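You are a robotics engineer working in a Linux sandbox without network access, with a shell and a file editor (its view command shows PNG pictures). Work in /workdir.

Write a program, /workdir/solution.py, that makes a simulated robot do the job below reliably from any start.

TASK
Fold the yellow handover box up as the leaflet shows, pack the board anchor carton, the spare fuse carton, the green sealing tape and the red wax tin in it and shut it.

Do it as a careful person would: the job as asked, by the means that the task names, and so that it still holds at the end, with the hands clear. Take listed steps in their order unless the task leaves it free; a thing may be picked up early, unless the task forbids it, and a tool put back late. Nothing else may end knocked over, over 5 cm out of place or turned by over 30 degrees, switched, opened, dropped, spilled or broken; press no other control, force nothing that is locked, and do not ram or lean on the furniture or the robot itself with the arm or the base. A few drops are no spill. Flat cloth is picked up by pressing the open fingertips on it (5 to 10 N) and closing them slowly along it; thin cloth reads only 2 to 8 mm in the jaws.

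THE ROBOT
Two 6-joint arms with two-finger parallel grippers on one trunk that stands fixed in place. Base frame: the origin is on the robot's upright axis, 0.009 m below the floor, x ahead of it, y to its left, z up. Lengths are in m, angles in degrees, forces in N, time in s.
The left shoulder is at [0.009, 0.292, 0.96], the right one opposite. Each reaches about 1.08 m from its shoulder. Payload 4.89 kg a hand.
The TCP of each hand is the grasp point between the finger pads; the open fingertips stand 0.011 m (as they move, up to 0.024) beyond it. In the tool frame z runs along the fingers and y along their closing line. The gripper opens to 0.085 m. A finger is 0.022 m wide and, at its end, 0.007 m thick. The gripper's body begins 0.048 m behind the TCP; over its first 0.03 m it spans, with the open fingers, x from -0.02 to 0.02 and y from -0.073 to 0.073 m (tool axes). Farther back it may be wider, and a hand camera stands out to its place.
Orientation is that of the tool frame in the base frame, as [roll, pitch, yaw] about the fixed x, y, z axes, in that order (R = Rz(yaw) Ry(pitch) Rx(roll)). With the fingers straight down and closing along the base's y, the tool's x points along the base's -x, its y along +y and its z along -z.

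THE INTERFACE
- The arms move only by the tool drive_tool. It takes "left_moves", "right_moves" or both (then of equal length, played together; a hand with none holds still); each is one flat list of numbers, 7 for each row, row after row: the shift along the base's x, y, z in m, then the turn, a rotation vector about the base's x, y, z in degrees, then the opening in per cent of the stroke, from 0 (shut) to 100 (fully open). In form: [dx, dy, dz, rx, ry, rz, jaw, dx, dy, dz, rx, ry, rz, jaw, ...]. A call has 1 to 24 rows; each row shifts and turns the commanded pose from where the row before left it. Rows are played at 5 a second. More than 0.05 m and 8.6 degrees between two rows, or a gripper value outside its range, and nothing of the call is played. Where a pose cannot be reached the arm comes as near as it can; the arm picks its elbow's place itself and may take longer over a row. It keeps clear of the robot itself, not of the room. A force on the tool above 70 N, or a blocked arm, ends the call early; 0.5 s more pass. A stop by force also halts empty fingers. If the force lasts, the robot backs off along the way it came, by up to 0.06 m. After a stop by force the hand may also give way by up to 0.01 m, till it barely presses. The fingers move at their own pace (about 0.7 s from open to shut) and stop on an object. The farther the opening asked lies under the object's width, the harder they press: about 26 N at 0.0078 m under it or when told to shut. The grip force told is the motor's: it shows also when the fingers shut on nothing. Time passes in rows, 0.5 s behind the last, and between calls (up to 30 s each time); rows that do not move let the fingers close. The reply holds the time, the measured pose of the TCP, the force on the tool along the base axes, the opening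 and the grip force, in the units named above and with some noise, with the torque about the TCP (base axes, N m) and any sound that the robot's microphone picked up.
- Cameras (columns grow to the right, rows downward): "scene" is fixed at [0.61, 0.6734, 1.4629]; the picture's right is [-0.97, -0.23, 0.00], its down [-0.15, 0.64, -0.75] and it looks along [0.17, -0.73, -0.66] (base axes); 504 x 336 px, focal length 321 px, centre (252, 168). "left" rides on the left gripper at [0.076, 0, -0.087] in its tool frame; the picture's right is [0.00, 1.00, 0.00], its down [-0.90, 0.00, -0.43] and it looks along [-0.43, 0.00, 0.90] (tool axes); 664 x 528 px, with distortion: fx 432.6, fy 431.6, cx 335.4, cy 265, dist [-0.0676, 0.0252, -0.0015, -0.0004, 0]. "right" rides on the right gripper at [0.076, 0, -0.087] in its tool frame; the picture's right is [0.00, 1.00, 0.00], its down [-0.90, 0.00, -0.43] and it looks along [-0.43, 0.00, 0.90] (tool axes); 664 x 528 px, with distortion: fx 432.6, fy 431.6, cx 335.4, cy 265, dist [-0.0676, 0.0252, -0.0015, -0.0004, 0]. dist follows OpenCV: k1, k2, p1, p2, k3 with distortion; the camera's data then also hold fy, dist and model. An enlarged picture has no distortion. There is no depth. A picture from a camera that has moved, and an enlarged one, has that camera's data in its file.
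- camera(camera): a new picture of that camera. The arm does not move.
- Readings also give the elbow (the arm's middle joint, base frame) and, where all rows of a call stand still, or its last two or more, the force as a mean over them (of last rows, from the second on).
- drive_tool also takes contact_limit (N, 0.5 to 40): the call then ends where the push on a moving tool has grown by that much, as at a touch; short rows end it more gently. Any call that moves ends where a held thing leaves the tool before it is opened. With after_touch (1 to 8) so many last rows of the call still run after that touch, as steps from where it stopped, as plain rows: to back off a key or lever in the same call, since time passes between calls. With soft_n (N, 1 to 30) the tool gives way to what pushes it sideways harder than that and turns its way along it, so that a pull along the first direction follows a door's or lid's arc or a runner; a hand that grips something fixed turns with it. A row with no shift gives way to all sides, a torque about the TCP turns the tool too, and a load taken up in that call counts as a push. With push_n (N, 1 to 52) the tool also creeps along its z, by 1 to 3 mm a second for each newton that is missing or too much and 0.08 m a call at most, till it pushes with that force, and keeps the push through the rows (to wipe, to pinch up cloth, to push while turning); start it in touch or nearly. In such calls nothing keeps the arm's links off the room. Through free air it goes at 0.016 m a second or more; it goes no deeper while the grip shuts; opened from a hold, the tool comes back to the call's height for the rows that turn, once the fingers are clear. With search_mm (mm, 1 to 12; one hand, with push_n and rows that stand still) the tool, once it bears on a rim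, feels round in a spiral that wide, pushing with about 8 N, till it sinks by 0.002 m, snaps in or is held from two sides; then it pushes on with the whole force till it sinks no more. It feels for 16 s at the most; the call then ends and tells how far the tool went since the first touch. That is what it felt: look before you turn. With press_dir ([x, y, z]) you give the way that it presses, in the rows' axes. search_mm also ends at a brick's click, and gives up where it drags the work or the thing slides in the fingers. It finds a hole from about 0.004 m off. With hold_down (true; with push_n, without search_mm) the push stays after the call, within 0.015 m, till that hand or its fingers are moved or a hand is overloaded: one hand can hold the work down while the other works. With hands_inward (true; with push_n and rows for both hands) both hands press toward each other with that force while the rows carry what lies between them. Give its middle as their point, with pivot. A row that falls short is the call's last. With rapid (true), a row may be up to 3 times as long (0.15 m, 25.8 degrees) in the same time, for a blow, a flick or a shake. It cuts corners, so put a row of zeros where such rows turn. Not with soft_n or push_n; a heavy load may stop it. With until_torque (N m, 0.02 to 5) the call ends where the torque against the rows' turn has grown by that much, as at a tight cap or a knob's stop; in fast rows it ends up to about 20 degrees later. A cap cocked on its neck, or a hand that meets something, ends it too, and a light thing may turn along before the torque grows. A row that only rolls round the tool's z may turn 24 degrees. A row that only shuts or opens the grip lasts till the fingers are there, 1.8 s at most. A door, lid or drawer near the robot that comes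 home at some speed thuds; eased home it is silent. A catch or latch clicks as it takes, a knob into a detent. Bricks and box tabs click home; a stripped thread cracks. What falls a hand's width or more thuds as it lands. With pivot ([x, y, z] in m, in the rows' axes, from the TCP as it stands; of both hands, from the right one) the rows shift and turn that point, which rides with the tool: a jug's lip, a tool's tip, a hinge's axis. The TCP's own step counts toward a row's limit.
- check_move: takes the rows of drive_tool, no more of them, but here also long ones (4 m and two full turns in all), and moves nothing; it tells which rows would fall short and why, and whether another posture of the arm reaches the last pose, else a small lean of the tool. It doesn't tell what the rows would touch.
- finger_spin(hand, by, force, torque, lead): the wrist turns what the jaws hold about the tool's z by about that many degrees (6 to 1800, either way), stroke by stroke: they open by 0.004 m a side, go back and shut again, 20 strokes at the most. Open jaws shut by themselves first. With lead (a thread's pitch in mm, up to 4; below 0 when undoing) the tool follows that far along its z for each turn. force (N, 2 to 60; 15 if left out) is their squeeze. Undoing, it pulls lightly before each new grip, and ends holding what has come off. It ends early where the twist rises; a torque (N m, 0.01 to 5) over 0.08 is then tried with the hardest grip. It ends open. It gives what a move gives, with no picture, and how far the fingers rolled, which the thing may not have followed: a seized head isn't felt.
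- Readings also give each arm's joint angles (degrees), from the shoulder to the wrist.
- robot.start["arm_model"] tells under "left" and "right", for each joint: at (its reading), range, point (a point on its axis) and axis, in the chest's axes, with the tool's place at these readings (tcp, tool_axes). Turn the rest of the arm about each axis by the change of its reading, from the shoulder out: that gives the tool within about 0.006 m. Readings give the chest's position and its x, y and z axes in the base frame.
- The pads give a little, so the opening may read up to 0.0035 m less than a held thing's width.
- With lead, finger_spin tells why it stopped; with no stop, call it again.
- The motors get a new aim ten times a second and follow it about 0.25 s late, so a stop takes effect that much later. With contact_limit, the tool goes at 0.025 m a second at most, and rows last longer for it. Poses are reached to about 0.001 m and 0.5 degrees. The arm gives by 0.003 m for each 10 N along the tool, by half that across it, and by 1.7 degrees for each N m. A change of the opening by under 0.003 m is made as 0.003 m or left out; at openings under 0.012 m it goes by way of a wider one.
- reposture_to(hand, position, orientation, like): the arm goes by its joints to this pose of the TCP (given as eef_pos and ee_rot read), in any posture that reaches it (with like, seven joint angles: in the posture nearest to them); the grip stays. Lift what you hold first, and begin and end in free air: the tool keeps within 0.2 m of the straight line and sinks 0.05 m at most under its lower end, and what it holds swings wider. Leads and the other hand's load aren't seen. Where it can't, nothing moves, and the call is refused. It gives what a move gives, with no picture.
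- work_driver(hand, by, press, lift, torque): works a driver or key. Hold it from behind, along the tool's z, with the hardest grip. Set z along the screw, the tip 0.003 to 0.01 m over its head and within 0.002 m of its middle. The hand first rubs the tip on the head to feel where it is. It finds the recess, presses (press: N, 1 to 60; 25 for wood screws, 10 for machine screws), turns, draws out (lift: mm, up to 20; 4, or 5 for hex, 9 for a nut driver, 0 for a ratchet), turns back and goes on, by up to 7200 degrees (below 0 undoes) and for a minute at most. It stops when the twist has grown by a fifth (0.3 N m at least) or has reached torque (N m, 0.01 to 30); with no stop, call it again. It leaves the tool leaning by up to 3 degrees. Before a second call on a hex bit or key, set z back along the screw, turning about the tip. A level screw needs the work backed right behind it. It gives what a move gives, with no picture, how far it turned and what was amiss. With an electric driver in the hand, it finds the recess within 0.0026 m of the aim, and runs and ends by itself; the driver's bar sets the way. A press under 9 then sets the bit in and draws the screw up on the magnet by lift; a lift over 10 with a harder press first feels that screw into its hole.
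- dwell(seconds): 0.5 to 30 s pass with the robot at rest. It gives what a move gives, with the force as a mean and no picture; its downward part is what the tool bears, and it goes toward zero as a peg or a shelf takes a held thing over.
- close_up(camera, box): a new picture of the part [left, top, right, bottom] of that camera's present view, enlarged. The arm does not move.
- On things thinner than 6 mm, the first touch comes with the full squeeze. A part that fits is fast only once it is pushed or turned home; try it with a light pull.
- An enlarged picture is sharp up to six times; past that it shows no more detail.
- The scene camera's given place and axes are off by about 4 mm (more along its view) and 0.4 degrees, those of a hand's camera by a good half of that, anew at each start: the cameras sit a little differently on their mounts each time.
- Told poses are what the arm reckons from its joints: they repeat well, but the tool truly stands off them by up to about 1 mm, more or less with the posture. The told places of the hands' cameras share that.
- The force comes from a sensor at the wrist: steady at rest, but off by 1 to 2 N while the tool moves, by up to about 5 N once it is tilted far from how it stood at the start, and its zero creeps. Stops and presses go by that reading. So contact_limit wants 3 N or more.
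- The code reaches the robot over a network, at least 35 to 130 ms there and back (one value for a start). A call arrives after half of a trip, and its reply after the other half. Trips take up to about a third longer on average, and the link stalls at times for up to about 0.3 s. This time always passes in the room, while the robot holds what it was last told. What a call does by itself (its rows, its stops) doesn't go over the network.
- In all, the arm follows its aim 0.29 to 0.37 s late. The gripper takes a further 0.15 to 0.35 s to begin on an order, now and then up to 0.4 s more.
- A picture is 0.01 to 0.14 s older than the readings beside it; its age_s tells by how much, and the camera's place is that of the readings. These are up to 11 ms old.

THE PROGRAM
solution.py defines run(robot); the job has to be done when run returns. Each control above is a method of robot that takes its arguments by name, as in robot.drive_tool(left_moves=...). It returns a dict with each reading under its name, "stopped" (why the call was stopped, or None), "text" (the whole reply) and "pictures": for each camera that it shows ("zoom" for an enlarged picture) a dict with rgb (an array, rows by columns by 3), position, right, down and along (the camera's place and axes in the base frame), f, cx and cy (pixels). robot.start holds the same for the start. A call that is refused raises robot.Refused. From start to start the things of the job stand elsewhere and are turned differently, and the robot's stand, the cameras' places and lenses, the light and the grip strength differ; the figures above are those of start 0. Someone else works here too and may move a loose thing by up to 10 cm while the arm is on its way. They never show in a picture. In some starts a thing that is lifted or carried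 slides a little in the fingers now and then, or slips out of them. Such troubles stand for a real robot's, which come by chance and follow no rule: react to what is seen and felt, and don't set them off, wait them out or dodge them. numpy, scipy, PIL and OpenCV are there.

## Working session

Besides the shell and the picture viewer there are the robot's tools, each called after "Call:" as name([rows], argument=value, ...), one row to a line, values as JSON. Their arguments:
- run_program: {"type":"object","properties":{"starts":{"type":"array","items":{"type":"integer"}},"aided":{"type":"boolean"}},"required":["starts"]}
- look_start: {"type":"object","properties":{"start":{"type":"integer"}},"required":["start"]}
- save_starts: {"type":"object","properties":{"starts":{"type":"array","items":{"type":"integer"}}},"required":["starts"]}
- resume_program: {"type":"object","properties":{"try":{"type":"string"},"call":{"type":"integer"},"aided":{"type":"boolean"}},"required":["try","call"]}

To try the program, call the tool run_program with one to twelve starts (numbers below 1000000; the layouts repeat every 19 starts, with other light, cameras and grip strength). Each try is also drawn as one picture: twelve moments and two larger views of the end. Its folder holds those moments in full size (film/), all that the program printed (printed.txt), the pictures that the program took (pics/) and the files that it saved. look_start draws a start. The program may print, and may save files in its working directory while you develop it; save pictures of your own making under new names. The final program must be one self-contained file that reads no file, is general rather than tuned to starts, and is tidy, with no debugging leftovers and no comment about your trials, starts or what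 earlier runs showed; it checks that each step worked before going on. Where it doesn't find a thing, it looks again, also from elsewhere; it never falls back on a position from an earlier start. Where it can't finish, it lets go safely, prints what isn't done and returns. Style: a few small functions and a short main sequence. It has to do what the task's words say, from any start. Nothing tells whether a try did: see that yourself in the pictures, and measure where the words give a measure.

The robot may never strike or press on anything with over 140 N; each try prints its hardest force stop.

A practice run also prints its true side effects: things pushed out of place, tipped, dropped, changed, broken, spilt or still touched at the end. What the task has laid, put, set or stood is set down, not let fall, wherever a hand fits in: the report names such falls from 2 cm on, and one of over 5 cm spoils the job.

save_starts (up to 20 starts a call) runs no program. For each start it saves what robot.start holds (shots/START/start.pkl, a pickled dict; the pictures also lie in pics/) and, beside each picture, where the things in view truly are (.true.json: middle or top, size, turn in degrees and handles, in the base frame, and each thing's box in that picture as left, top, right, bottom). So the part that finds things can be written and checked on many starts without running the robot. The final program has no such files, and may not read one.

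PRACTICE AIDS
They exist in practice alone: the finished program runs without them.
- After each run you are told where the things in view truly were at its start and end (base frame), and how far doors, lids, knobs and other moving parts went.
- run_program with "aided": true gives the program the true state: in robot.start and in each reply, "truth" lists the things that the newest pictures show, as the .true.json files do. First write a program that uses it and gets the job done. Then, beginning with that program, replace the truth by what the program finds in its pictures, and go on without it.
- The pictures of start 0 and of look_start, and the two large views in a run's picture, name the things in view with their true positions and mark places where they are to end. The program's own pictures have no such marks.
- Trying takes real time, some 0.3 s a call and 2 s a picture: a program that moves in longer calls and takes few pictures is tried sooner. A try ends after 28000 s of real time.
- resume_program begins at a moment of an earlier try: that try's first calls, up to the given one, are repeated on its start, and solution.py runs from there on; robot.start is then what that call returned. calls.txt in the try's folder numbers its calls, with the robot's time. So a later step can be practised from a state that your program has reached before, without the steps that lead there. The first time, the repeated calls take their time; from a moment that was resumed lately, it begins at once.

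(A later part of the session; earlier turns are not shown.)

```bash
cd /workdir; cat dev/core.py dev/see.py
```

```text
"""Folds the handover box as its leaflet shows, packs the four spares and shuts the lid.

Lengths are in millimetres and angles in degrees. The work frame rides on the box: it starts on the
table under the middle of the box's floor, with x away from the robot, y toward the lid and z up.
"""
import re
from typing import NamedTuple

import cv2
import numpy as np
from scipy.ndimage import map_coordinates
from scipy.optimize import least_squares
from scipy.spatial.transform import Rotation

X, Y, Z = np.eye(3)
HANDS = ("left", "right")
OTHER = {"left": "right", "right": "left"}
SHOULDER = {"left": np.array([60.0, 420, 960]), "right": np.array([60.0, -420, 960])}
FIRST_GUESS = {"x": 750.0, "y": 0.0, "z": 745.0, "yaw": 0.0}

CARD = 2.8
HALF_X, HALF_Y, EAR_Y, WING_X = 91.5, 96.5, 93.2, 87.0
WALL, WALL_TOP, LID, FLAP = 53.2, 6.7, 183.0, 43.3
FRONT_X = -18.0
FRONT_HINGE = np.array([FRONT_X, -HALF_Y, CARD / 2])
BACK_HINGE = np.array([0, HALF_Y, CARD / 2])
SIDES = {1: "far", -1: "near"}
ENDS = {1: "back", -1: "front"}


class Failed(Exception):
    pass


# ---------------------------------------------------------------- moving

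def unit(v):
    return np.asarray(v, float) / np.linalg.norm(v)


def sin(deg):
    return np.sin(np.radians(deg))


def cos(deg):
    return np.cos(np.radians(deg))


def turn(axis, deg):
    return Rotation.from_rotvec(unit(axis) * deg, degrees=True).as_matrix()


def pointing(camera_side, lean_to=X, lean=0.0):
    """Tool axes: fingers down, the camera on the given side, then the wrist leaning toward lean_to."""
    x = unit(camera_side)
    return turn(np.cross(Z, lean_to), lean) @ np.column_stack([x, np.cross(-Z, x), -Z])


def finger_length(gap):
    return np.interp(gap, [0, 8, 21, 32, 43, 54, 64, 75, 85], [24.3, 24.6, 24.3, 23.6, 22.4, 20.6, 18.3, 15.1, 11.3])


def pose(point, axes, gap=0.0, finger=None):
    """Way point that puts the fingertips' middle, or the pad edge of the finger on that side, at point."""
    tcp = np.asarray(point, float) - finger_length(gap) * axes[:, 2]
    if finger is not None:
        tcp = tcp - np.sign(axes[:, 1] @ finger) * axes[:, 1] * gap / 2
    return tcp, axes, gap


def frame(figures):
    return np.array([figures["x"], figures["y"], figures["z"]]), turn(Z, figures["yaw"])


class Rig:
    """The two hands, driven in the work frame, and what is known of the box, the table and the cameras' mounts."""

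    def __init__(self, robot):
        self.robot = robot
        self.known = dict(FIRST_GUESS)
        self.table_edge, self.leaflet, self.items = None, None, {}
        self.reading = robot.dwell(seconds=0.5)
        self.aim = {hand: self.measured(hand) for hand in HANDS}
        self.heard = ""

    def local(self, point):
        origin, axes = frame(self.known)
        return (point - origin) @ axes

    def world(self, point):
        origin, axes = frame(self.known)
        return origin + point @ axes.T

    def measured(self, hand):
        axes = Rotation.from_euler("xyz", self.reading[hand + "_ee_rot"], degrees=True).as_matrix()
        return np.array(self.reading[hand + "_eef_pos"]) * 1000, axes, min(85, self.gap(hand))

    def gap(self, hand):
        return self.reading[hand + "_opening"] * 1000

    def force(self, hand):
        return self.reading[hand + "_contact_force"] @ frame(self.known)[1]

    def standing(self, hand, by=(0, 0, 0)):
        """The way point where the hand really is, shifted."""
        tcp, axes, gap = self.measured(hand)
        return self.local(tcp) + by, frame(self.known)[1].T @ axes, gap

    def shifted(self, hand, by=(0, 0, 0), gap=None):
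        """The way point that the hand was last sent to, shifted."""
        tcp, axes, old_gap = self.aim[hand]
        return self.local(tcp) + by, frame(self.known)[1].T @ axes, old_gap if gap is None else gap

    def tip(self, hand, finger=None):
        tcp, axes, gap = self.standing(hand)
        return tcp - pose((0, 0, 0), axes, gap, finger)[0]

    def aim_here(self, hand):
        self.aim[hand] = (*self.measured(hand)[:2], self.aim[hand][2])

    def note(self, reading):
        self.reading = reading
        self.heard += " ".join(re.findall(r"heard: (.*)", reading["text"]))

    def wait(self, seconds):
        self.note(self.robot.dwell(seconds=seconds))

    def steps(self, hand, goals, step):
        """Cuts the way from the hand's last aim through the goals into steps that one row can make."""
        steps = [self.aim[hand]]
        for p1, r1, g1 in goals:
            p0, r0, g0 = steps[-1]
            spin = Rotation.from_matrix(r1 @ r0.T)
            n = int(max(np.linalg.norm(p1 - p0) / step, np.degrees(spin.magnitude()) / 8)) + 1
            steps += [(p0 + (p1 - p0) * i / n, Rotation.from_rotvec(spin.as_rotvec() * i / n).as_matrix() @ r0,
                       g0 + (g1 - g0) * i / n) for i in range(1, n + 1)]
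        return steps

    def play(self, hand, steps, options):
        rows = [[*(p1 - p0) / 1000, *Rotation.from_matrix(r1 @ r0.T).as_rotvec(degrees=True), np.clip(gap / 0.85, 0, 100)]
                for (p0, r0, _), (p1, r1, gap) in zip(steps, steps[1:])]
        self.note(self.robot.drive_tool(**{hand + "_moves": np.ravel(rows).tolist()}, **options))
        self.aim[hand] = steps[-1]
        short = re.findall(r"short by ([\d.]+) m and ([\d.]+) deg", self.reading["text"])
        for each in HANDS if self.reading["stopped"] else [hand] if short else []:
            self.aim_here(each)
        if any(float(way) > 0.004 or float(angle) > 6 for way, angle in short):
            raise Failed(f"the {hand} hand does not reach")

    def move(self, hand, *path, step=30, **options):
        """Drives through the way points; False if a touch that was asked for ended the move early."""
        goals = [(self.world(tcp), frame(self.known)[1] @ axes, gap) for tcp, axes, gap in path]
        while goals:
            steps = self.steps(hand, goals, step)
            self.play(hand, steps[:25], options)
            goals = steps[25:]
            if self.reading["stopped"]:
                if "contact_limit" in options:
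                    return False
                gave_way = re.search(r"row (\d+).*left the tool", self.reading["text"])
                if not gave_way:
                    raise Failed(f"the {hand} hand was stopped")
                goals = steps[int(gave_way[1]):]
        return True

    def travel(self, hand, goal):
        """From free air to the goal, first up and last down, the camera passing on the robot's side."""
        self.wait(0.5)
        self.aim_here(hand)
        start = self.shifted(hand)
        height = min(max(start[0][2], goal[0][2]), 125)
        path = [(np.append(tcp[:2], max(tcp[2], height)), axes, gap) for tcp, axes, gap in (start, goal)]
        headings = [np.degrees(np.arctan2(-axes[1, 0], -axes[0, 0])) for _, axes, _ in path]
        if abs(headings[1] - headings[0]) > 120:
            path.insert(1, ((path[0][0] + path[1][0]) / 2, pointing(turn(Z, np.mean(headings)) @ -X), goal[2]))
        self.move(hand, *path, goal)

    def set_gap(self, hand, gap):
        """Moves only the fingers; a hand that opens first gives up any strain."""
        tcp, axes, _ = self.standing(hand) if gap > self.aim[hand][2] else self.shifted(hand)
        self.move(hand, (tcp, axes, self.aim[hand][2]), *[(tcp, axes, gap)] * 3)

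# ---------------------------------------------------------------- seeing

def prism(outline, height):
    """Points along the lower and the upper rim of a flat solid."""
    corners = np.array(outline, float)
    edges = zip(corners, np.roll(corners, -1, axis=0))
    rim = np.vstack([np.linspace(a, b, int(np.linalg.norm(b - a) / 7) + 1, endpoint=False) for a, b in edges])
    return np.vstack([np.insert(rim, 2, z, axis=1) for z in (0, height)])


def band(start, end, half, end_half=None):
    return [(-half, start), (half, start), (end_half or half, end), (-(end_half or half), end)]


def blank_panels():
    """For each panel of the flat blank: the panel it hangs on, the way to its hinge, and its rims."""
    panels = {"floor": (None, X, band(-96.5, 96.5, 91.5)),
              "front": ("floor", -96.5 * Y, band(-96.5, -149.6, 92.5)),
              "wall top": ("front", -149.6 * Y, band(-149.6, -156.3, 88)),
              "inner wall": ("wall top", -156.3 * Y, band(-156.3, -207, 88, 85)),
              "back": ("floor", 96.5 * Y, band(96.5, 149.7, 92)),
              "lid": ("back", 149.7 * Y, band(149.7, 332.7, 87)),
              "flap": ("lid", 332.7 * Y, band(332.7, 376, 82, 70))}
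    side = np.array([(91.5, -93.2), (143.5, -93.2), (143.5, 93.2), (91.5, 93.2)])
    ear = np.array([(94, 93.2), (141.5, 93.2), (141.5, 134), (131.5, 152.5), (94, 152.5)])
    wing = np.array([(87, 157), (95, 158), (103, 164), (113, 175), (123, 190), (130, 207), (130, 307), (87, 325)])
    for s, where in SIDES.items():
        panels[f"{where} side"] = ("floor", s * HALF_X * X, side * (s, 1))
        panels[f"{where} wing"] = ("lid", s * WING_X * X, wing * (s, 1))
        for e, end in ENDS.items():
            panels[f"{where} {end} ear"] = (f"{where} side", e * EAR_Y * Y, ear * (s, e))
    return {name: (parent, hinge, prism(outline, CARD)) for name, (parent, hinge, outline) in panels.items()}


PANELS = blank_panels()


def box_shape(figures):
    """The rims of all panels in the robot's frame, for the box's place and the angles of its creases."""
    frames, solids = {None: frame(figures)}, []
    for name, (parent, hinge, rims) in PANELS.items():
        origin, axes = frames[parent]
        if figures.get(name):
            bent = axes @ turn((hinge[1], -hinge[0], 0), figures[name])
            origin, axes = origin + (axes - bent) @ (hinge + CARD / 2 * Z), bent
        frames[name] = origin, axes
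        solids.append(origin + rims @ axes.T)
    return solids


def grid(way, cell):
    steps = np.arange(-way, way + cell / 2, cell)
    return np.stack(np.meshgrid(steps, steps, 0), axis=-1)[:, :, 0]


def sample(image, pixels, outside=0.0):
    return map_coordinates(image, [pixels[..., 1], pixels[..., 0]], output=float, order=1, cval=outside)


def cleaned(mask, specks, holes):
    for change, size in ((cv2.MORPH_OPEN, specks), (cv2.MORPH_CLOSE, holes)):
        mask = cv2.morphologyEx(np.uint8(mask), change, cv2.getStructuringElement(cv2.MORPH_ELLIPSE, (size, size)))
    return mask


class View:
    """One picture, with the way from each pixel to the edge of the thing sought, at first the yellow card."""

    def __init__(self, camera, picture):
        self.camera, self.picture = camera, picture
        self.rgb = cv2.GaussianBlur(np.asarray(picture["rgb"], np.float32), (3, 3), 0.6)
        red, green, blue = self.rgb.transpose(2, 0, 1)
        self.yellow = (np.minimum(red, green) - blue) / (np.maximum(red, green) + 8)
        row, column = np.indices(red.shape) / np.reshape(red.shape, (2, 1, 1))
        self.fingers = np.uint8((camera in HANDS) & (row > 0.57) & (abs(column - 0.5) > 0.18))
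        arms = (self.yellow < 0.05) | (self.yellow < 0.35) & (self.rgb.max(axis=2) < 60)
        self.seek(cleaned(self.yellow > 0.35, 3, 9), cleaned(arms, 7, 5))

    def seek(self, mask, hidden=0):
        self.mask, self.hidden = mask, cv2.dilate(self.fingers | hidden, np.ones((7, 7), np.uint8))
        way = cv2.distanceTransform(1 - mask, cv2.DIST_L2, 5) - cv2.distanceTransform(mask, cv2.DIST_L2, 5)
        self.way_to_edge = cv2.GaussianBlur(way + mask - 0.5, (5, 5), 1.0)

    def eye(self, figures):
        """The camera's place and axes, with the error of its mount taken out."""
        axes = np.column_stack([unit(self.picture[k]) for k in ("right", "down", "along")])
        error = [figures.get((self.camera, i), 0.0) for i in range(6)]
        place = 1000 * np.asarray(self.picture["position"]) + axes @ error[:3]
        return place, axes @ Rotation.from_rotvec(error[3:], degrees=True).as_matrix()

    def pixels(self, figures, points):
        place, axes = self.eye(figures)
        seen = (points - place) @ axes
        u, v = (seen[..., i] / np.maximum(seen[..., 2], 1) for i in (0, 1))
        k1, k2, p1, p2, k3 = self.picture.get("dist", np.zeros(5))
        r = np.minimum(u * u + v * v, 1.5)
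        scale = 1 + k1 * r + k2 * r ** 2 + k3 * r ** 3 + 2 * p1 * v + 2 * p2 * u
        column = self.picture["cx"] + self.picture["f"] * (u * scale + p2 * r)
        row = self.picture["cy"] + self.picture.get("fy", self.picture["f"]) * (v * scale + p1 * r)
        return np.stack([column, row], axis=-1) - 0.5

    def misses(self, figures, solids):
        return sample(self.way_to_edge, self.pixels(figures, np.vstack(solids)))

    def on_outline(self, figures, solids):
        """Which rim points make up the solids' outline, as far as this picture shows it."""
        rims = [self.pixels(figures, solid) for solid in solids]
        covered = np.zeros_like(self.mask)
        for rim in rims:
            cv2.fillConvexPoly(covered, cv2.convexHull(np.clip(rim, -3000, 3000).round().astype(np.int32)), 1)
        inside = cv2.erode(cv2.dilate(covered, np.ones((5, 5), np.uint8)), np.ones((7, 7), np.uint8))
        return sample(inside | self.hidden, np.vstack(rims), outside=1) < 0.7


def take_view(rig, camera):
    rig.wait(0.5)
    return View(camera, rig.robot.camera(camera=camera)["pictures"][camera])


def fit(figures, shape, views, spreads):
    """Adjusts the figures named in spreads to lay the shape's outline on the edges seen; gives the share that fits."""
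    def misses(change):
        figures.update(zip(spreads, start + change * spread))
        solids = shape(figures)
        return np.concatenate([view.misses(figures, solids) for view in views])

    start, spread = np.array([(figures.get(name, 0.0), spreads[name]) for name in spreads]).T
    change = np.zeros(len(spreads))
    for gate in (30, 20, 12, 7, 4, 3):
        outline = np.concatenate([view.on_outline(figures, shape(figures)) for view in views])
        near = outline & (abs(misses(change)) < gate)
        change = least_squares(lambda c: np.append(misses(c)[near] / gate, c / 3), change, loss="soft_l1", f_scale=0.3,
                               max_nfev=12).x
        close = abs(misses(change)) < 2.5
    return (outline & close).sum() / max(outline.sum(), 1)


def search(figures, views, way, angle):
    """Moves the box's place, by up to that way and angle, to where its panels cover the most yellow."""
    shifts = grid(way, 10).reshape(-1, 3)
    found = []
    for yaw in figures["yaw"] + np.arange(-angle, angle + 1, 5):
        solids = box_shape({**figures, "yaw": yaw})
        points = np.vstack([0.9 * solid + 0.1 * solid.mean(axis=0) for solid in solids])[::5] + shifts[:, None]
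        cover = sum(sample(np.maximum(view.mask, 0.6 * view.hidden), view.pixels(figures, points), 0.6) for view in views)
        score = cover.mean(axis=1)
        found.append((score.max(), yaw, *shifts[score.argmax()]))
    _, yaw, dx, dy, _ = max(found)
    figures.update(x=figures["x"] + dx, y=figures["y"] + dy, yaw=yaw)


def patches(view, figures, middle, way, cell):
    """The outlines of what is sought in a view, laid on the level plane through middle; the largest first."""
    flat = sample(view.mask, view.pixels(figures, middle + grid(way, cell))) > 0.5
    flat = cleaned(cleaned(flat, 1, 5), 5, 17)
    outlines = cv2.findContours(flat, cv2.RETR_EXTERNAL, cv2.CHAIN_APPROX_SIMPLE)[0]
    outlines = [np.float32(outline[:, 0] * cell - way + middle[:2]) for outline in outlines]
    return sorted(outlines, key=cv2.contourArea, reverse=True)


def spot_blank(figures, view):
    """Finds the flat blank in one picture, knowing nothing of its place."""
    outlines = patches(view, figures, frame(figures)[0], 900, 2.5)
    if not outlines:
        return False
    x, y = cv2.minAreaRect(outlines[0])[0]
    figures.update(x=x, y=y - 85)
    search(figures, [view], 150, 55)
    return fit(figures, box_shape, [view], {"x": 20, "y": 20, "z": 10, "yaw": 5}) > 0.7
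```

```bash
cd /workdir; cat dev/plan.py dev/items.py dev/hold.py dev/fold.py
```

```text
# ---------------------------------------------------------------- finding the box and making room

def spare_reach(rig, hand, way_point):
    """How much farther the arm could stretch at this way point."""
    tcp, axes, _ = way_point
    wrist = rig.world(tcp - 242 * axes[:, 2]) - SHOULDER[hand]
    fingers = frame(rig.known)[1] @ axes[:, 2]
    way = np.maximum(np.linalg.norm(wrist[..., :2], axis=-1), 150)
    tilt = np.arctan2(wrist[..., :2] @ fingers[:2] / way, -fingers[2])
    return 812 - np.hypot(np.sqrt(way ** 2 - 134 ** 2) - 100 * np.cos(tilt), wrist[..., 2] - 100 * np.sin(tilt))


def toward_shoulder(rig, hand, point):
    return unit((rig.local(SHOULDER[hand]) - point) * (1, 1, 0))


def hover(rig, hand, tcp, axes):
    """Takes the open hand to a place in the air, or as near to it as the arm gets without folding up or stretching out."""
    tcp = np.array(tcp, float)
    tcp += max(340 - rig.world(tcp - 242 * axes[:, 2])[0], 0) * frame(rig.known)[1][0]
    while spare_reach(rig, hand, (tcp, axes, 85)) < 20:
        tcp += 5 * toward_shoulder(rig, hand, tcp)
    rig.travel(hand, (tcp, axes, 85))


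def stand_by(rig, hand, back=0):
    """Takes the hand out of the other's way, to where its camera sees the box."""
    if hand == "right":
        hover(rig, hand, (-70 - back, -210 - back, 240 + back), pointing(-X, -Y, 15))
    elif rig.known.get("back", 0) > 15:
        hover(rig, hand, (-225, 200 + back, 310 + back), pointing(-X, -X, 25))
    else:
        hover(rig, hand, (-70 - back, 260 + back, 240 + back), pointing(-X, Y, 15))


def fit_box(rig, views, *creases):
    """Follows the box's place and the named creases; False if the pictures show something else."""
    spreads = {"x": 10, "y": 10, "yaw": 3, **dict.fromkeys(creases, 5)}
    guesses = [{}] + [{name: rig.known[name] + change} for change in (-14, 14, -28, 28) for name in creases]
    for way, guess in [(0, guess) for guess in guesses] + [(140, {})]:
        figures = {**rig.known, **guess}
        search(figures, views, way, way / 4)
        if fit(figures, box_shape, views, spreads) > 0.75:
            rig.known = figures
            return True
    return False


def looks_right(rig, *creases):
    for back in (0, 60):
        for hand in HANDS:
            stand_by(rig, hand, back)
        if fit_box(rig, [take_view(rig, hand) for hand in HANDS], *creases):
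            return True
    return False


def look(rig, *creases):
    if not looks_right(rig, *creases):
        raise Failed("the box does not look as it should")


def view_blank(rig):
    """Looks at the blank from all round, which gives its place and also how the hands' cameras sit."""
    views = []
    stand_by(rig, "left")
    for hand, stations in (("right", ((-60, -140, -Y), (-60, 0, Y))), ("left", ((0, 60, -Y), (60, 60, -X), (-60, 200, Y)))):
        for x, y, camera_side in stations:
            hover(rig, hand, (x, y, 260), pointing(camera_side))
            views.append(take_view(rig, hand))
        stand_by(rig, hand)
        views.append(take_view(rig, hand))
    spreads = {"x": 15, "y": 15, "yaw": 3, **{(hand, i): 4 if i < 3 else 0.3 for hand in HANDS for i in range(6)}}
    if fit(rig.known, box_shape, views, {"z": 15, **spreads}) > 0.85 and feel_table(rig):
        fit(rig.known, box_shape, views, spreads)
        return views


def feel_table(rig):
    touched = touch_card(rig, "left", (-30, 40), pointing(-X)) is not None
    if touched:
        rig.known["z"] += rig.tip("left")[2] - CARD
    let_go(rig, "left")
    stand_by(rig, "left")
    return touched


def table_border(rig, views, side):
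    """Points on the straight line where the bare table ends on that side of the blank, and the way off it."""
    spots = rig.world(grid(600, 4))
    seen = np.array([1 - sample(view.fingers, view.pixels(rig.known, spots), 1) for view in views])
    wood = np.array([sample(np.minimum(view.yellow, 0.2), view.pixels(rig.known, spots)) for view in views])
    wood = np.where(seen.any(axis=0), (wood * seen).sum(axis=0) / (seen.sum(axis=0) + 1e-9), np.nan)
    angle, way, along = np.meshgrid(np.arange(-45, 46), np.arange(100, 420, 4), np.arange(-400, 400, 10), indexing="ij")
    out = side * np.stack([cos(angle), sin(angle), 0 * angle], axis=-1)
    lines = out * way[..., None] + np.cross(Z, out) * along[..., None]
    inner, outer = (sample(wood, (lines + step * out + 600) / 4, np.nan) for step in (-6, 6))
    contrast = np.nan_to_num(inner - outer)
    best = np.unravel_index(contrast.sum(axis=2).argmax(), contrast.shape[:2])
    marked = np.convolve(contrast[best], np.ones(5), "same")
    return rig.world(lines[best][marked >= 0.4 * marked.max()]), frame(rig.known)[1] @ -out[best][0]


def survey(rig):
    """find the box and the spares"""
    for camera in ("scene", "scene", "left", "right", "scene"):
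        views = spot_blank(rig.known, take_view(rig, camera)) and view_blank(rig)
        if views:
            rig.table_edge, rig.leaflet = table_border(rig, views, -1), table_border(rig, views, 1)[0]
            return find_items(rig, ITEMS)
        rig.known = dict(FIRST_GUESS)
        for hand in HANDS:
            stand_by(rig, hand, 70)
    raise Failed("the flat box is not to be seen")

# ---------------------------------------------------------------- finding the spares

class Item(NamedTuple):
    name: str
    length: float
    width: float
    hue: float | None
    colour_height: float
    berth: tuple


ITEMS = (Item("red wax tin", 52, 52, 352, 17, (-42, 43)),
         Item("spare fuse carton", 68, 42, None, 10, (32, 43)),
         Item("board anchor carton", 75, 46, 225, 10, (-30, -27)),
         Item("green sealing tape", 50, 50, 130, 10, (43, -25)))
BOARD = 12


def colour_mask(view, item):
    hue, saturation, value = cv2.cvtColor(view.rgb, cv2.COLOR_RGB2HSV).transpose(2, 0, 1)
    if item.hue is None:
        mask = (value < 0.6 * np.median(value)) & (value * (saturation - 0.15) < 9)
    else:
        mask = (abs((hue - item.hue + 180) % 360 - 180) < (18 if item.hue > 300 else 35)) & (value * (saturation - 0.2) > 10)
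    return np.uint8(mask & (view.fingers == 0))


def spot_item(rig, view, item):
    """Notes the foot and the long axis of the item, if the view shows it whole."""
    view.seek(colour_mask(view, item))
    foot = rig.items[item.name][0][2] if item.name in rig.items else rig.known["z"] + BOARD
    found = []
    for outline in patches(view, rig.known, np.append(view.eye(rig.known)[0][:2], foot + item.colour_height), 450, 1.5):
        (x, y), sizes, angle = cv2.minAreaRect(outline)
        misfit = abs(max(sizes) - item.length - 3) + abs(min(sizes) - item.width - 3)
        if misfit < 22 and off_table_edge(rig, np.array([x, y, 0])) > 0:
            found.append((misfit, x, y, angle + 90 * (sizes[1] > sizes[0])))
    if found:
        _, x, y, angle = min(found)
        rig.items[item.name] = np.array([x, y, foot]), turn(Z, angle) @ X
    return bool(found)


def off_table_edge(rig, point):
    edge, inward = rig.table_edge
    return (point - edge[0]) @ inward


def find_items(rig, items):
    """Looks where the items were last seen, then along the table and into the box, till all are found."""
    inward = rig.table_edge[1]
    start = rig.world(0 * Z) - off_table_edge(rig, rig.world(0 * Z)) * inward
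    spots = [rig.items[item.name][0] for item in items if item.name in rig.items]
    spots += [start + deep * inward + aside * np.cross(inward, Z) for aside in (420, 250, 600) for deep in (240, 130, 350)]
    for spot in [*spots, rig.world(0 * Z)]:
        side = toward_shoulder(rig, "right", rig.local(spot))
        hover(rig, "right", rig.local(spot) * (1, 1, 0) + 50 * side + 240 * Z, pointing(side, side, 10))
        view = take_view(rig, "right")
        items = [item for item in items if not spot_item(rig, view, item)]
        if not items:
            return
    raise Failed(f"the {items[0].name} is not to be seen")

# ---------------------------------------------------------------- holding and sliding the box

def touch_card(rig, hand, point, axes, gap=0):
    """Sets the fingertips on the flat card at point; gives the force of the free hand, or None if they land elsewhere."""
    spot = np.array([*point, CARD])
    rig.travel(hand, pose(spot + 70 * Z, axes, gap))
    if rig.move(hand, pose(spot + 14 * Z, axes, gap), step=5, contact_limit=6):
        free = rig.force(hand)
        if not rig.move(hand, pose(spot - 8 * Z, axes, gap), step=2, contact_limit=4):
            return free


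def bear_down(rig, hand, free, force):
    for share in (0.4, 0.8, 1, 1):
        excess = rig.force(hand) - free - share * force * Z
        rig.move(hand, rig.shifted(hand, excess * (0.3, 0.3, 0.5)), step=4)
    rig.move(hand, *[rig.shifted(hand)] * 3, push_n=force, press_dir=[0, 0, -1], hold_down=True)


def let_go(rig, hand):
    rig.move(hand, (*rig.standing(hand, 2 * Z)[:2], rig.aim[hand][2]), step=8)
    rig.move(hand, rig.shifted(hand, 100 * Z))


def hold_down(rig, hand, point, axes, force=42):
    """Pins the card to the table at point, and has the other hand see that the box lies as thought."""
    for attempt in range(3):
        free = touch_card(rig, hand, point, axes)
        if free is not None:
            bear_down(rig, hand, free, force)
            if fit_box(rig, [take_view(rig, OTHER[hand])]) and np.linalg.norm(rig.tip(hand)[:2] - point) < 8:
                return
        let_go(rig, hand)
        look(rig)
    raise Failed("the box could not be held down")


def best_shift(rig, tasks, supported, footprint):
    """The shortest slide after which each task is in some hand's reach and the box lies on the table, clear of all else."""
    shifts = grid(260, 5).reshape(-1, 3)
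    margins = [np.max([spare_reach(rig, hand, (tcp + shifts, axes, gap)) for hand in hands], axis=0)
               for hands, (tcp, axes, gap) in tasks]
    margins += [off_table_edge(rig, rig.world(shifts + (*point, 0))) for point in supported]
    things = [(point, 20) for point in rig.leaflet] + [(foot, 68) for foot, _ in rig.items.values()]
    for point, radius in things:
        for start, end, half in footprint:
            outside = abs(rig.local(point) - shifts - (start + end) / 2 * Y)[:, :2] - (half, (end - start) / 2)
            margins.append(np.linalg.norm(outside.clip(0), axis=1) + outside.max(axis=1).clip(None, 0) - radius)
    worst = np.min(margins, axis=0)
    if worst[len(shifts) // 2] > min(worst.max() - 4, 10):
        return 0 * Z
    return shifts[np.argmax(np.minimum(worst, 25) - 0.05 * np.linalg.norm(shifts, axis=1))]


def slide_box(rig, *needs):
    """Draws the box over the table under a fingertip, till it lies as best_shift wants it."""
    for attempt in range(4):
        look(rig)
        shift = best_shift(rig, *needs)
        if np.linalg.norm(shift) < 8:
            return
        if touch_card(rig, "left", (0, 20), pointing(-X, -X, 12)) is not None:
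            rig.move("left", rig.shifted("left", -7 * Z), step=3)
            rig.move("left", rig.shifted("left", shift), step=12)
            rig.known["x"], rig.known["y"], _ = rig.world(rig.tip("left") - 20 * Y)
        let_go(rig, "left")
    look(rig)

# ---------------------------------------------------------------- folding

def swing(hinge, out, radius, angle, behind=0.0):
    """The point of a panel that is folded up by angle about its hinge; behind is the way off its outer side."""
    return hinge + radius * (cos(angle) * out + sin(angle) * Z) + behind * (sin(angle) * out - cos(angle) * Z)


def expect(rig, low, high, *creases):
    for name in creases:
        if not low < rig.known[name] < high:
            raise Failed(f"the {name} stands at {rig.known[name]:.0f} degrees")


def pry_up(rig, hand, axes, hinge, out, width, to, press, sag=0.0):
    """Lifts a flat panel by pressing one pad against its edge and going along that edge's arc; False if it slips off."""
    def at(radius, angle=0, up=0.0):
        return pose(swing(hinge, out, radius - sag * (angle / to) ** 2, angle) + (up - CARD / 2) * Z, axes, 85, out)

    rig.travel(hand, at(width + 7, up=70))
    rig.move(hand, at(width + 7, up=7))
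    free = rig.force(hand)
    rig.move(hand, at(width + 7, up=-2.5), step=3)
    level = rig.tip(hand, out)[2]
    rig.move(hand, at(width + 7, up=level - 2), at(width - 0.45 * press, up=level - 2), step=3)
    radius = (rig.tip(hand, out) - hinge) @ out - 0.45 * press
    rig.move(hand, at(radius, up=level - 1))
    for angle in (4, *np.linspace(10, to, 6)):
        rig.move(hand, at(radius, angle - 3, level - 0.5), at(radius, angle, level - 0.5), step=max(3, width / 40))
        pressure = (rig.force(hand) - free) @ (cos(angle) * out + sin(angle) * Z)
        radius -= np.clip((press * cos(angle) - pressure) * 0.25, -1.5, 1.5)
    rig.wait(2)
    rig.move(hand, at(width + 12, to), step=4)
    return pressure > 2


def bend_over(rig, hand, axes, hinge, out, width, to):
    """Pushes a half raised panel over to that angle and lets it spring back slowly; False if it was not felt."""
    def at(angle):
        if angle < 95:
            point = swing(hinge, out, width, angle, CARD / 2) + 12 * axes[:, 2]
        else:
            point = swing(hinge, out, width - 12, angle, CARD / 2)
        return pose(point, axes, 85, out)

    outside = hinge + (width + 8) * out
    rig.move(hand, pose(outside + width * Z, axes, 85, out), pose(outside + 4 * Z, axes, 85, out))
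    free = rig.force(hand)
    rig.move(hand, *[at(a) for a in np.linspace(20, to, 20)], step=12)
    rig.wait(4)
    felt = np.linalg.norm(rig.force(hand) - free) > 2
    rig.move(hand, *[at(a) for a in np.linspace(to, 45, 12)], pose(outside + 75 * Z, axes, 85, out))
    return felt


def fold_panel(rig, camera_side, hinge, out, width, to):
    panel = pointing(camera_side, out, 6), np.array([*hinge, CARD / 2]), out, width
    for press in (10, 12, 14, 12):
        if pry_up(rig, "left", *panel, 55, press) and bend_over(rig, "left", *panel, to):
            return
    raise Failed("a panel could not be folded")


def fold_ear(rig, hand, side, end):
    """Grips an ear and turns it round its hinge, with the side wall leaning out so that the ear clears the floor."""
    def at(angle, gap=0, lean=7, away=(0, 0, 0)):
        along = cos(angle) * end * Y - sin(angle) * side * X
        point = turn(side * Y, lean) @ (40 * along + 26 * Z) + (side * HALF_X, end * EAR_Y, CARD / 2)
        return *pose(point + away, pointing(side * along, side * X, lean))[:2], gap

    beside = 24 * side * X
    for attempt in range(2):
        rig.travel(hand, at(0, 85, 0, beside - 10 * Z))
        rig.move(hand, at(0, 30, 4, beside / 3), at(0, 8), at(0), at(0), at(0), step=5)
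        if holds_card(rig, hand):
            rig.move(hand, *[at(a) for a in np.linspace(0, 140, 20)])
            rig.wait(4)
            rig.move(hand, *[at(a) for a in np.linspace(140, 82, 9)], at(82, lean=1))
        held = holds_card(rig, hand)
        rig.set_gap(hand, 25)
        rig.move(hand, rig.shifted(hand, 60 * Z))
        if held:
            rig.known.update({f"{SIDES[side]} {ENDS[end]} ear": 81, f"{SIDES[side]} side": 89})
            return
    raise Failed("an ear could not be held")


def take_end(rig, hand, hinge, out, length):
    """Lifts the free end of a flat run of panels, slips a finger under it and grips it, raised by 50 degrees."""
    def scoop(angle, beyond=0, gap=85):
        return pose(swing(hinge, out, length + beyond, angle) + 22 * leaning[:, 2], leaning, gap, out)

    leaning, low = pointing(-X, out, 40), np.degrees(np.arcsin(21 / length))
    for press in (8, 10, 9, 11):
        pry_up(rig, hand, pointing(-X, out, 6), hinge, out, length, 45, press, sag=10)
        rig.move(hand, *[scoop(a, 30) for a in np.linspace(45, low, 4)])
        rig.move(hand, *[scoop(a) for a in np.linspace(low, 50, 8)], step=12)
        rig.move(hand, scoop(50, gap=60), scoop(50, gap=30), *[scoop(50, gap=0)] * 5, step=4)
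        if holds_card(rig, hand):
            return
    raise Failed("the end of the card could not be gripped")


def holds_card(rig, hand):
    return 1 < rig.gap(hand) < 7


def place_blank(rig):
    """bring the blank within reach"""
    def upright(x, y):
        return pose((x, y, 60), pointing(-X))

    tasks = [(["left"], upright(133, 45)), (["left"], upright(128, 133)), (HANDS, upright(128, -133)),
             (["right"], upright(FRONT_X, -65))]
    slide_box(rig, tasks, [(-80, -80), (-80, 80), (-20, -185)], [(-152, 310, 143), (-215, 376, 85)])


def raise_sides(rig):
    """raise the sides"""
    hold_down(rig, "right", (0, -50), pointing(-X, -Y, 40))
    for side, where in SIDES.items():
        fold_panel(rig, Y, (side * HALF_X, 45), side * X, 52, 176)
        rig.known.update({f"{where} side": 93, f"{where} back ear": -43, f"{where} front ear": -43})
    stand_by(rig, "left")
    if not fit_box(rig, [take_view(rig, "left")], *[name for name in PANELS if rig.known.get(name)]):
        raise Failed("the sides do not stand")
    expect(rig, 70, 115, "far side", "near side")


def turn_ears_in(rig):
    """turn the ears in"""
    for side in SIDES:
        fold_ear(rig, "left", side, 1)
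    let_go(rig, "right")
    look(rig)
    hand = max(HANDS, key=lambda each: spare_reach(rig, each, pose((128, -133, 60), pointing(-X))))
    if hand == "left":
        hold_down(rig, "right", (-20, -185), pointing(-X, -Y, 30), 25)
    else:
        hold_down(rig, "left", (0, 50), pointing(-X, Y, 40))
    for side in SIDES:
        fold_ear(rig, hand, side, -1)
    stand_by(rig, hand)
    let_go(rig, OTHER[hand])
    look(rig)
```

```bash
cd /workdir; cat dev/front.py dev/lid.py dev/pack.py dev/shut.py
```

```text
def inner_wall(wall, top, inner, reach, behind=0.0):
    """A point of the inner wall, for the angles of the front wall's three creases."""
    fold = swing(swing(FRONT_HINGE, -Y, WALL, wall), -Y, WALL_TOP, wall + top)
    return swing(fold, -Y, reach, wall + top + inner, behind)


def grip_inner_wall(wall, top, inner, gap=0):
    return pose(inner_wall(wall, top, inner, 28), pointing(-X, Y, wall + top + inner - 90), gap)


def straddle(inside, outside):
    """Way point with one fingertip on each of two points, astride a corner of the box."""
    span = inside - outside
    out = -np.sign(span[1]) * Y
    return pose(outside, pointing(-X, out, np.degrees(np.arctan2(span[2], abs(span[1])))), np.linalg.norm(span), out)


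def raise_front(rig):
    """raise the front wall"""
    hold_down(rig, "left", (0, 0), pointing(-X, Y, 40))
    take_end(rig, "right", FRONT_HINGE, -Y, 109.5)
    rig.move("right", grip_inner_wall(65, 7, 7), grip_inner_wall(88, 7, 7), step=8)


def crease_inner_wall(rig):
    """Bends the inner wall over while the front wall is laid back, so that it does not catch the ears."""
    for angles in (((70, 5, 7), (51, 7, 7), (25, 10, 35), (4, 11, 85)), ((35, 5, 60), (70, 0, 30))):
        rig.move("right", *[grip_inner_wall(*each) for each in angles], step=8)
        rig.wait(3)
        if not holds_card(rig, "right"):
            raise Failed("the inner wall slipped out")
    rig.move("right", grip_inner_wall(33, 10, 40))
    rig.set_gap("right", 30)
    rig.move("right", rig.shifted("right", 40 * Z))


def pinch_front(rig, axes, gap):
    """Takes a new, deep grip on the double wall."""
    def at(width, z):
        return pose((FRONT_X, -HALF_Y - CARD / 2, z), axes, width, -Y)

    wide = rig.gap("right") + 4
    rig.set_gap("right", wide)
    rig.move("right", at(wide, 15), *[(*at(max(gap, WALL_TOP + CARD), 17)[:2], gap)] * 6, step=4)


def roll_front(rig):
    """roll the front wall over the ears"""
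    def outside(z):
        return np.array([FRONT_X, -HALF_Y - CARD / 2, z])

    crease_inner_wall(rig)
    rig.heard = ""
    span = inner_wall(90, 4, 66, 38, 3) - outside(41)
    tips = [inner_wall(wall, 2, inner, 38, 3) for wall, inner in ((37, 48), (52, 56), (70, 62), (90, 68))]
    rig.move("right", *[straddle(tip, tip - span) for tip in (tips[0] + (0, -35, 60), tips[0] + (0, -25, 0))])
    rig.move("right", *[straddle(tip, tip - span) for tip in tips], step=6)
    for top, inner, z in ((20, 70, 41), (30, 80, 38), (40, 90, 33), (50, 100, 25)):
        rig.move("right", *[straddle(inner_wall(90, top, inner, 38, 1.4), outside(z))] * 2, step=4)
        if rig.force("right")[2] > 35:
            raise Failed("the inner wall jams")
    pinch_front(rig, pointing(-X), 14)


def lock_front(rig):
    """lock the tabs of the front wall"""
    def thumb(z):
        return pose((62, -92 - (z - 56) / 5, z), pointing(Y, Y, 12))

    aside = pointing(-X, -X, 30)
    pinch_front(rig, aside, 16)
    let_go(rig, "left")
    rig.travel("left", thumb(72))
    free = rig.force("left")
    for gap, force in ((16, 30), (0, 40), (0, 46), (0, 46), (18, 40), (0, 52), (0, 52)):
        if "click" in rig.heard:
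            break
        pinch_front(rig, aside, gap)
        rig.move("right", rig.shifted("right", -5 * Z), step=3)
        for z in range(54, 25, -4):
            rig.move("left", thumb(z), step=3)
            if (rig.force("left") - free)[2] > force:
                break
        rig.wait(3)
        rig.set_gap("right", rig.gap("right") + 5)
        rig.move("left", thumb(72), step=5)
    stand_by(rig, "left")
    rig.set_gap("right", 40)
    rig.move("right", rig.shifted("right", 70 * Z))
    if "click" not in rig.heard:
        raise Failed("the tabs did not click")
    rig.known.update({"front": 90, "wall top": 88, "inner wall": 92, "far front ear": 90, "near front ear": 90})

HOLDING = pointing(-X, -X, 25)


def on_lid(wall, lid, reach, behind=0.0):
    return swing(swing(BACK_HINGE, Y, WALL, wall), Y, reach, wall + lid, behind)


def on_flap(wall, lid, flap, reach, behind=0.0):
    return swing(on_lid(wall, lid, LID), Y, reach, wall + lid + flap, behind)


def place_tray(rig):
    """bring the lid within reach"""
    tasks = [(["right"], pose((12, 132, 60), HOLDING)), (["right"], pose((40, 41, 60), pointing(-X, -X, 12))),
             (["left"], pose((118, 290, 60), pointing(-X))), (["left"], pose((0, 150, 300), pointing(-X)))]
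    slide_box(rig, tasks, [(-80, -80), (-80, 80), (-40, 290)], [(-105, 376, 95), (150, 310, 140)])


def grip_flap(wall, lid, flap, gap=0, reach=21):
    return pose(on_flap(wall, lid, flap, reach), pointing(-X, Y, 90 - wall - lid - flap), gap)


def lead_flap(rig, *stations, reach=21):
    """Takes the gripped flap through sets of angles of back wall, lid and flap, and lets go of it at the last."""
    for start, end in zip(stations, stations[1:]):
        rig.move("left", *[grip_flap(*angles, 0, reach) for angles in np.linspace(start, end, 12)], step=20)
        rig.wait(3)
        if not holds_card(rig, "left"):
            raise Failed("the flap slipped out")
    rig.set_gap("left", 50)
    rig.move("left", grip_flap(*stations[-1], 50, 90))
    rig.known.update(zip(("back", "lid", "flap"), stations[-1]))
    stand_by(rig, "left")
    let_go(rig, "right")
    look(rig, "back", "lid", "flap")


def raise_back(rig):
    """raise the back wall"""
    hold_down(rig, "right", (35, -30), pointing(-Y, -X, 38))
    take_end(rig, "left", BACK_HINGE, Y, WALL + LID + FLAP)
    rig.move("left", grip_flap(50, 0, 0, reach=40), step=2, contact_limit=7)
    reach = np.linalg.norm(rig.tip("left") - BACK_HINGE) - WALL - LID
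    lead_flap(rig, (30, 28, 0), (90, 18, 0), (26, 30, 0), reach=reach + 10)
    expect(rig, 15, 70, "back")


def pin_lid(rig):
    """fold the wings and the flap"""
    def pin(share):
        point = on_lid(share * rig.known["back"], share * rig.known["lid"], 25, -CARD / 2) + (12, 0, 5)
        return pose(point, HOLDING, 85, Y)

    rig.travel("right", pin(1.2))
    free = rig.force("right")
    rig.move("right", *[pin(share) for share in np.linspace(1, 0, 8)], step=5)
    bear_down(rig, "right", free, 45)
    rig.known.update(back=0, lid=0, flap=0)
    stand_by(rig, "left")
    if not fit_box(rig, [take_view(rig, "left")]):
        raise Failed("the lid does not lie flat")


def fold_wings(rig):
    """fold the wings and the flap"""
    for side, where in SIDES.items():
        fold_panel(rig, Y, (side * WING_X, 290), side * X, 42.5, 175)
        rig.known[f"{where} wing"] = 97
    fold_panel(rig, -X, (0, HALF_Y + WALL + LID), Y, FLAP, 98)
    rig.known.update(back=4, lid=4, flap=52)
    stand_by(rig, "left")
    let_go(rig, "right")
    look(rig, "back", "lid", "flap")



def crease_lid(rig):
    """raise the lid"""
    hold_down(rig, "right", (35, -30), pointing(-Y, -X, 38))
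    angles = [rig.known[name] for name in ("back", "lid", "flap")]
    rig.travel("left", grip_flap(*angles, 50, 90))
    rig.move("left", grip_flap(*angles, 40, 23), *[grip_flap(*angles)] * 5, step=10)
    lead_flap(rig, angles, (10, 82, 45), (82, 22, 32), (40, 42, 50))
    expect(rig, 20, 70, "back", "lid")

# ---------------------------------------------------------------- packing

def item_place(rig, item):
    foot, along = rig.items[item.name]
    return rig.local(foot), along @ frame(rig.known)[1]


def room_for_hand(rig, item, axes):
    """How far the open fingers stay from the walls and from the other items, when they stand astride this one."""
    outline = [(x * half, y * (item.width / 2 + 7 + thick), -height) for x in (-1, 0, 1) for y in (-1, 1)
               for height, half, most in ((0, 11, 7), (18, 11, 10), (36, 12, 14), (54, 15, 27)) for thick in (0, most / 2, most)]
    points = item_place(rig, item)[0] + outline @ axes.T
    gaps = [abs(abs(points[:, :2] / (HALF_X, EAR_Y)).max(axis=1) - 1) * HALF_X - 5]
    for other in set(ITEMS) - {item}:
        foot, along = item_place(rig, other)
        way = abs((points - foot) @ np.column_stack([along, np.cross(Z, along), Z]))
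        gaps.append((way - (other.length / 2, other.width / 2, 21)).max(axis=1))
    return np.min(gaps)


def choose_grip(rig, item):
    """The room, the camera's side and the lean of the best grip across the item."""
    foot, along = item_place(rig, item)
    home = toward_shoulder(rig, "right", foot)
    sides = [along, -along] if item.length > item.width else [turn(Z, a) @ home for a in range(-100, 101, 10)]
    grips = []
    for side in sides:
        for lean in (0, 12, 19, 26):
            axes = pointing(side, side, lean)
            room, reach = room_for_hand(rig, item, axes), spare_reach(rig, "right", pose(foot, axes))
            grips.append((4 * min(reach, 12) + 4 * min(room, 8) + 10 * side @ home - abs(lean - 12) / 5, room, side, lean))
    return max(grips, key=lambda grip: grip[0])[1:]


def draw_clear(rig, item):
    """Draws an item that the fingers do not fit round away from the wall, under a fingertip."""
    foot = item_place(rig, item)[0] * (1, 1, 0)
    across = X if abs(foot[0]) > abs(foot[1]) else Y
    way = (*item.berth, 0) - foot if in_box(foot) else 50 * np.sign(foot @ across) * across
    axes = pointing(-across, toward_shoulder(rig, "right", foot), 10)
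    rig.travel("right", pose(foot + 80 * Z, axes))
    rig.move("right", pose(foot + 12 * Z, axes), step=4, contact_limit=4)
    rig.move("right", rig.shifted("right", -2 * Z), rig.shifted("right", way - 2 * Z), step=6)
    let_go(rig, "right")


def in_box(foot):
    return abs(foot[:2]).max() < 78


def pick(rig, item, side, lean):
    """Grips the item just above what it stands on; False if it has moved meanwhile or is not held."""
    axes, wide = pointing(side, side, lean), item.width + 14
    expected = item_place(rig, item)[0]
    rig.travel("right", pose(expected + 75 * Z, axes, 85))
    if not spot_item(rig, take_view(rig, "right"), item):
        return False
    foot = item_place(rig, item)[0]
    if np.linalg.norm(foot - expected) > 12:
        return False
    rig.move("right", pose(foot + 60 * Z, axes, wide))
    rig.move("right", pose((*foot[:2], -3), axes, wide), step=4, contact_limit=4)
    level = rig.tip("right")[2] - 10 * sin(lean)
    if abs(level - foot[2]) < 6:
        rig.move("right", rig.shifted("right", (2 + finger_length(item.width) - finger_length(wide)) * Z))
        rig.set_gap("right", item.width - 5)
        if holds_item(rig, item):
            return True
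        rig.set_gap("right", wide)
    elif level < BOARD + 3:
        rig.items[item.name][0][2] += level - foot[2]
    rig.move("right", rig.shifted("right", 80 * Z))
    return False


def holds_item(rig, item):
    return rig.reading["right_grip_force"] > 5 and -3.6 < rig.gap("right") - item.width < 6


def place(rig, item, lean):
    """Carries the item low, over the front wall, and sets it down on the floor of the box."""
    def at(x, y, height, axes=pointing(-X, -X, max(lean, 12))):
        return *pose((x, y, height + 2 + 10 * sin(lean)), axes, item.width)[:2], item.width - 5

    if not fit_box(rig, [take_view(rig, "left")], "back", "lid"):
        raise Failed("the box does not look as it should")
    start = rig.tip("right")
    path = [at(*start[:2], 42 if start[1] < -185 else 70, rig.shifted("right")[1])]
    if start[1] < -185:
        path += [at(item.berth[0], -185, 42), at(item.berth[0], -150, 70)]
    for goal in [*path, at(*item.berth, 70)]:
        before = rig.tip("right")
        rig.move("right", goal, step=20)
        if not holds_item(rig, item):
            rig.items[item.name] = rig.world((before + rig.tip("right")) * (0.5, 0.5, 0)), X
            return
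    rig.move("right", at(*item.berth, -2), step=4, contact_limit=4)
    rig.set_gap("right", item.width + 6)
    rig.move("right", rig.shifted("right", 90 * Z))
    rig.items[item.name] = rig.world(np.array([*item.berth, CARD])), X


def pack_item(rig, item):
    for attempt in range(9):
        find_items(rig, [item])
        foot = item_place(rig, item)[0]
        if np.linalg.norm(foot[:2] - item.berth) < 15 or attempt > 4 and in_box(foot):
            return
        room, side, lean = choose_grip(rig, item)
        if room < -2:
            draw_clear(rig, item)
        elif pick(rig, item, side, lean):
            place(rig, item, lean)
    raise Failed(f"the {item.name} could not be packed")


def pack(rig):
    """pack the spares"""
    for item in ITEMS:
        pack_item(rig, item)
# ---------------------------------------------------------------- shutting

BEHIND_WALL = np.array([0, HALF_Y + CARD / 2, 46])


def behind_lid(lid):
    return straddle(on_lid(90, lid, 45, CARD / 2), BEHIND_WALL)


def bring_lid_over(rig):
    """With the box held by its front wall, pushes the back wall upright and the lid half way over."""
    rig.travel("right", pose((0, -91, 72), pointing(-X, -Y, 35)))
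    free = rig.force("right")
    rig.move("right", rig.shifted("right", -15 * Z), step=3)
    bear_down(rig, "right", free, 25)
    span = on_lid(90, 50, 45, 3) - BEHIND_WALL
    tips = [on_lid(*angles, 45, 3) for angles in np.linspace((rig.known["back"], rig.known["lid"]), (90, 50), 5)]
    hover(rig, "left", (-170, 340, 310), pointing(-X, Y, 20))
    rig.travel("left", straddle(tips[0] + (0, 90, 70), tips[0] + (0, 90, 70) - span))
    rig.move("left", straddle(tips[0] + 30 * Y, tips[0] + 30 * Y - span))
    rig.move("left", *[straddle(tip, tip - span) for tip in tips], step=6)
    rig.move("right", rig.standing("right"), rig.standing("right", (0, -10, 10)), rig.standing("right", (0, -70, 20)))


def tuck_flap(rig):
    """One hand bends the flap square and leads it behind the front wall while the other lowers the lid."""
    def before_flap(lid, flap, off=4):
        return pose(on_flap(90, lid, flap, 21, off), pointing(-X, -Y, 55))

    rig.travel("right", before_flap(66, 50, 50))
    rig.move("left", behind_lid(58), behind_lid(66), step=3)
    rig.move("right", before_flap(66, 50, 10), step=8)
    rig.move("right", *[before_flap(66, flap) for flap in (62, 75, 88, 107)], step=3)
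    rig.move("right", *[before_flap(lid, 107) for lid in (71, 75, 79.5)], step=4)
    rig.move("left", behind_lid(73), behind_lid(81), step=3)
    rig.move("right", rig.shifted("right", (0, -50, 35)), step=8)
    rig.move("left", *[behind_lid(lid) for lid in (86, 91, 94)], step=3)
    rig.wait(4)
    rig.move("left", rig.shifted("left", (0, 6, 20)), rig.shifted("left", (0, 120, 100)), step=8)


def shut_lid(rig):
    """shut the lid"""
    for attempt in range(3):
        look(rig, "back", "lid", "flap")
        ajar = dict(rig.known)
        bring_lid_over(rig)
        tuck_flap(rig)
        rig.known.update(dict.fromkeys(PANELS.keys() - {"floor"}, 90))
        if looks_right(rig, "back", "lid") and rig.known["back"] + rig.known["lid"] > 174:
            return
        rig.known = ajar
    raise Failed("the lid does not stay shut")
```

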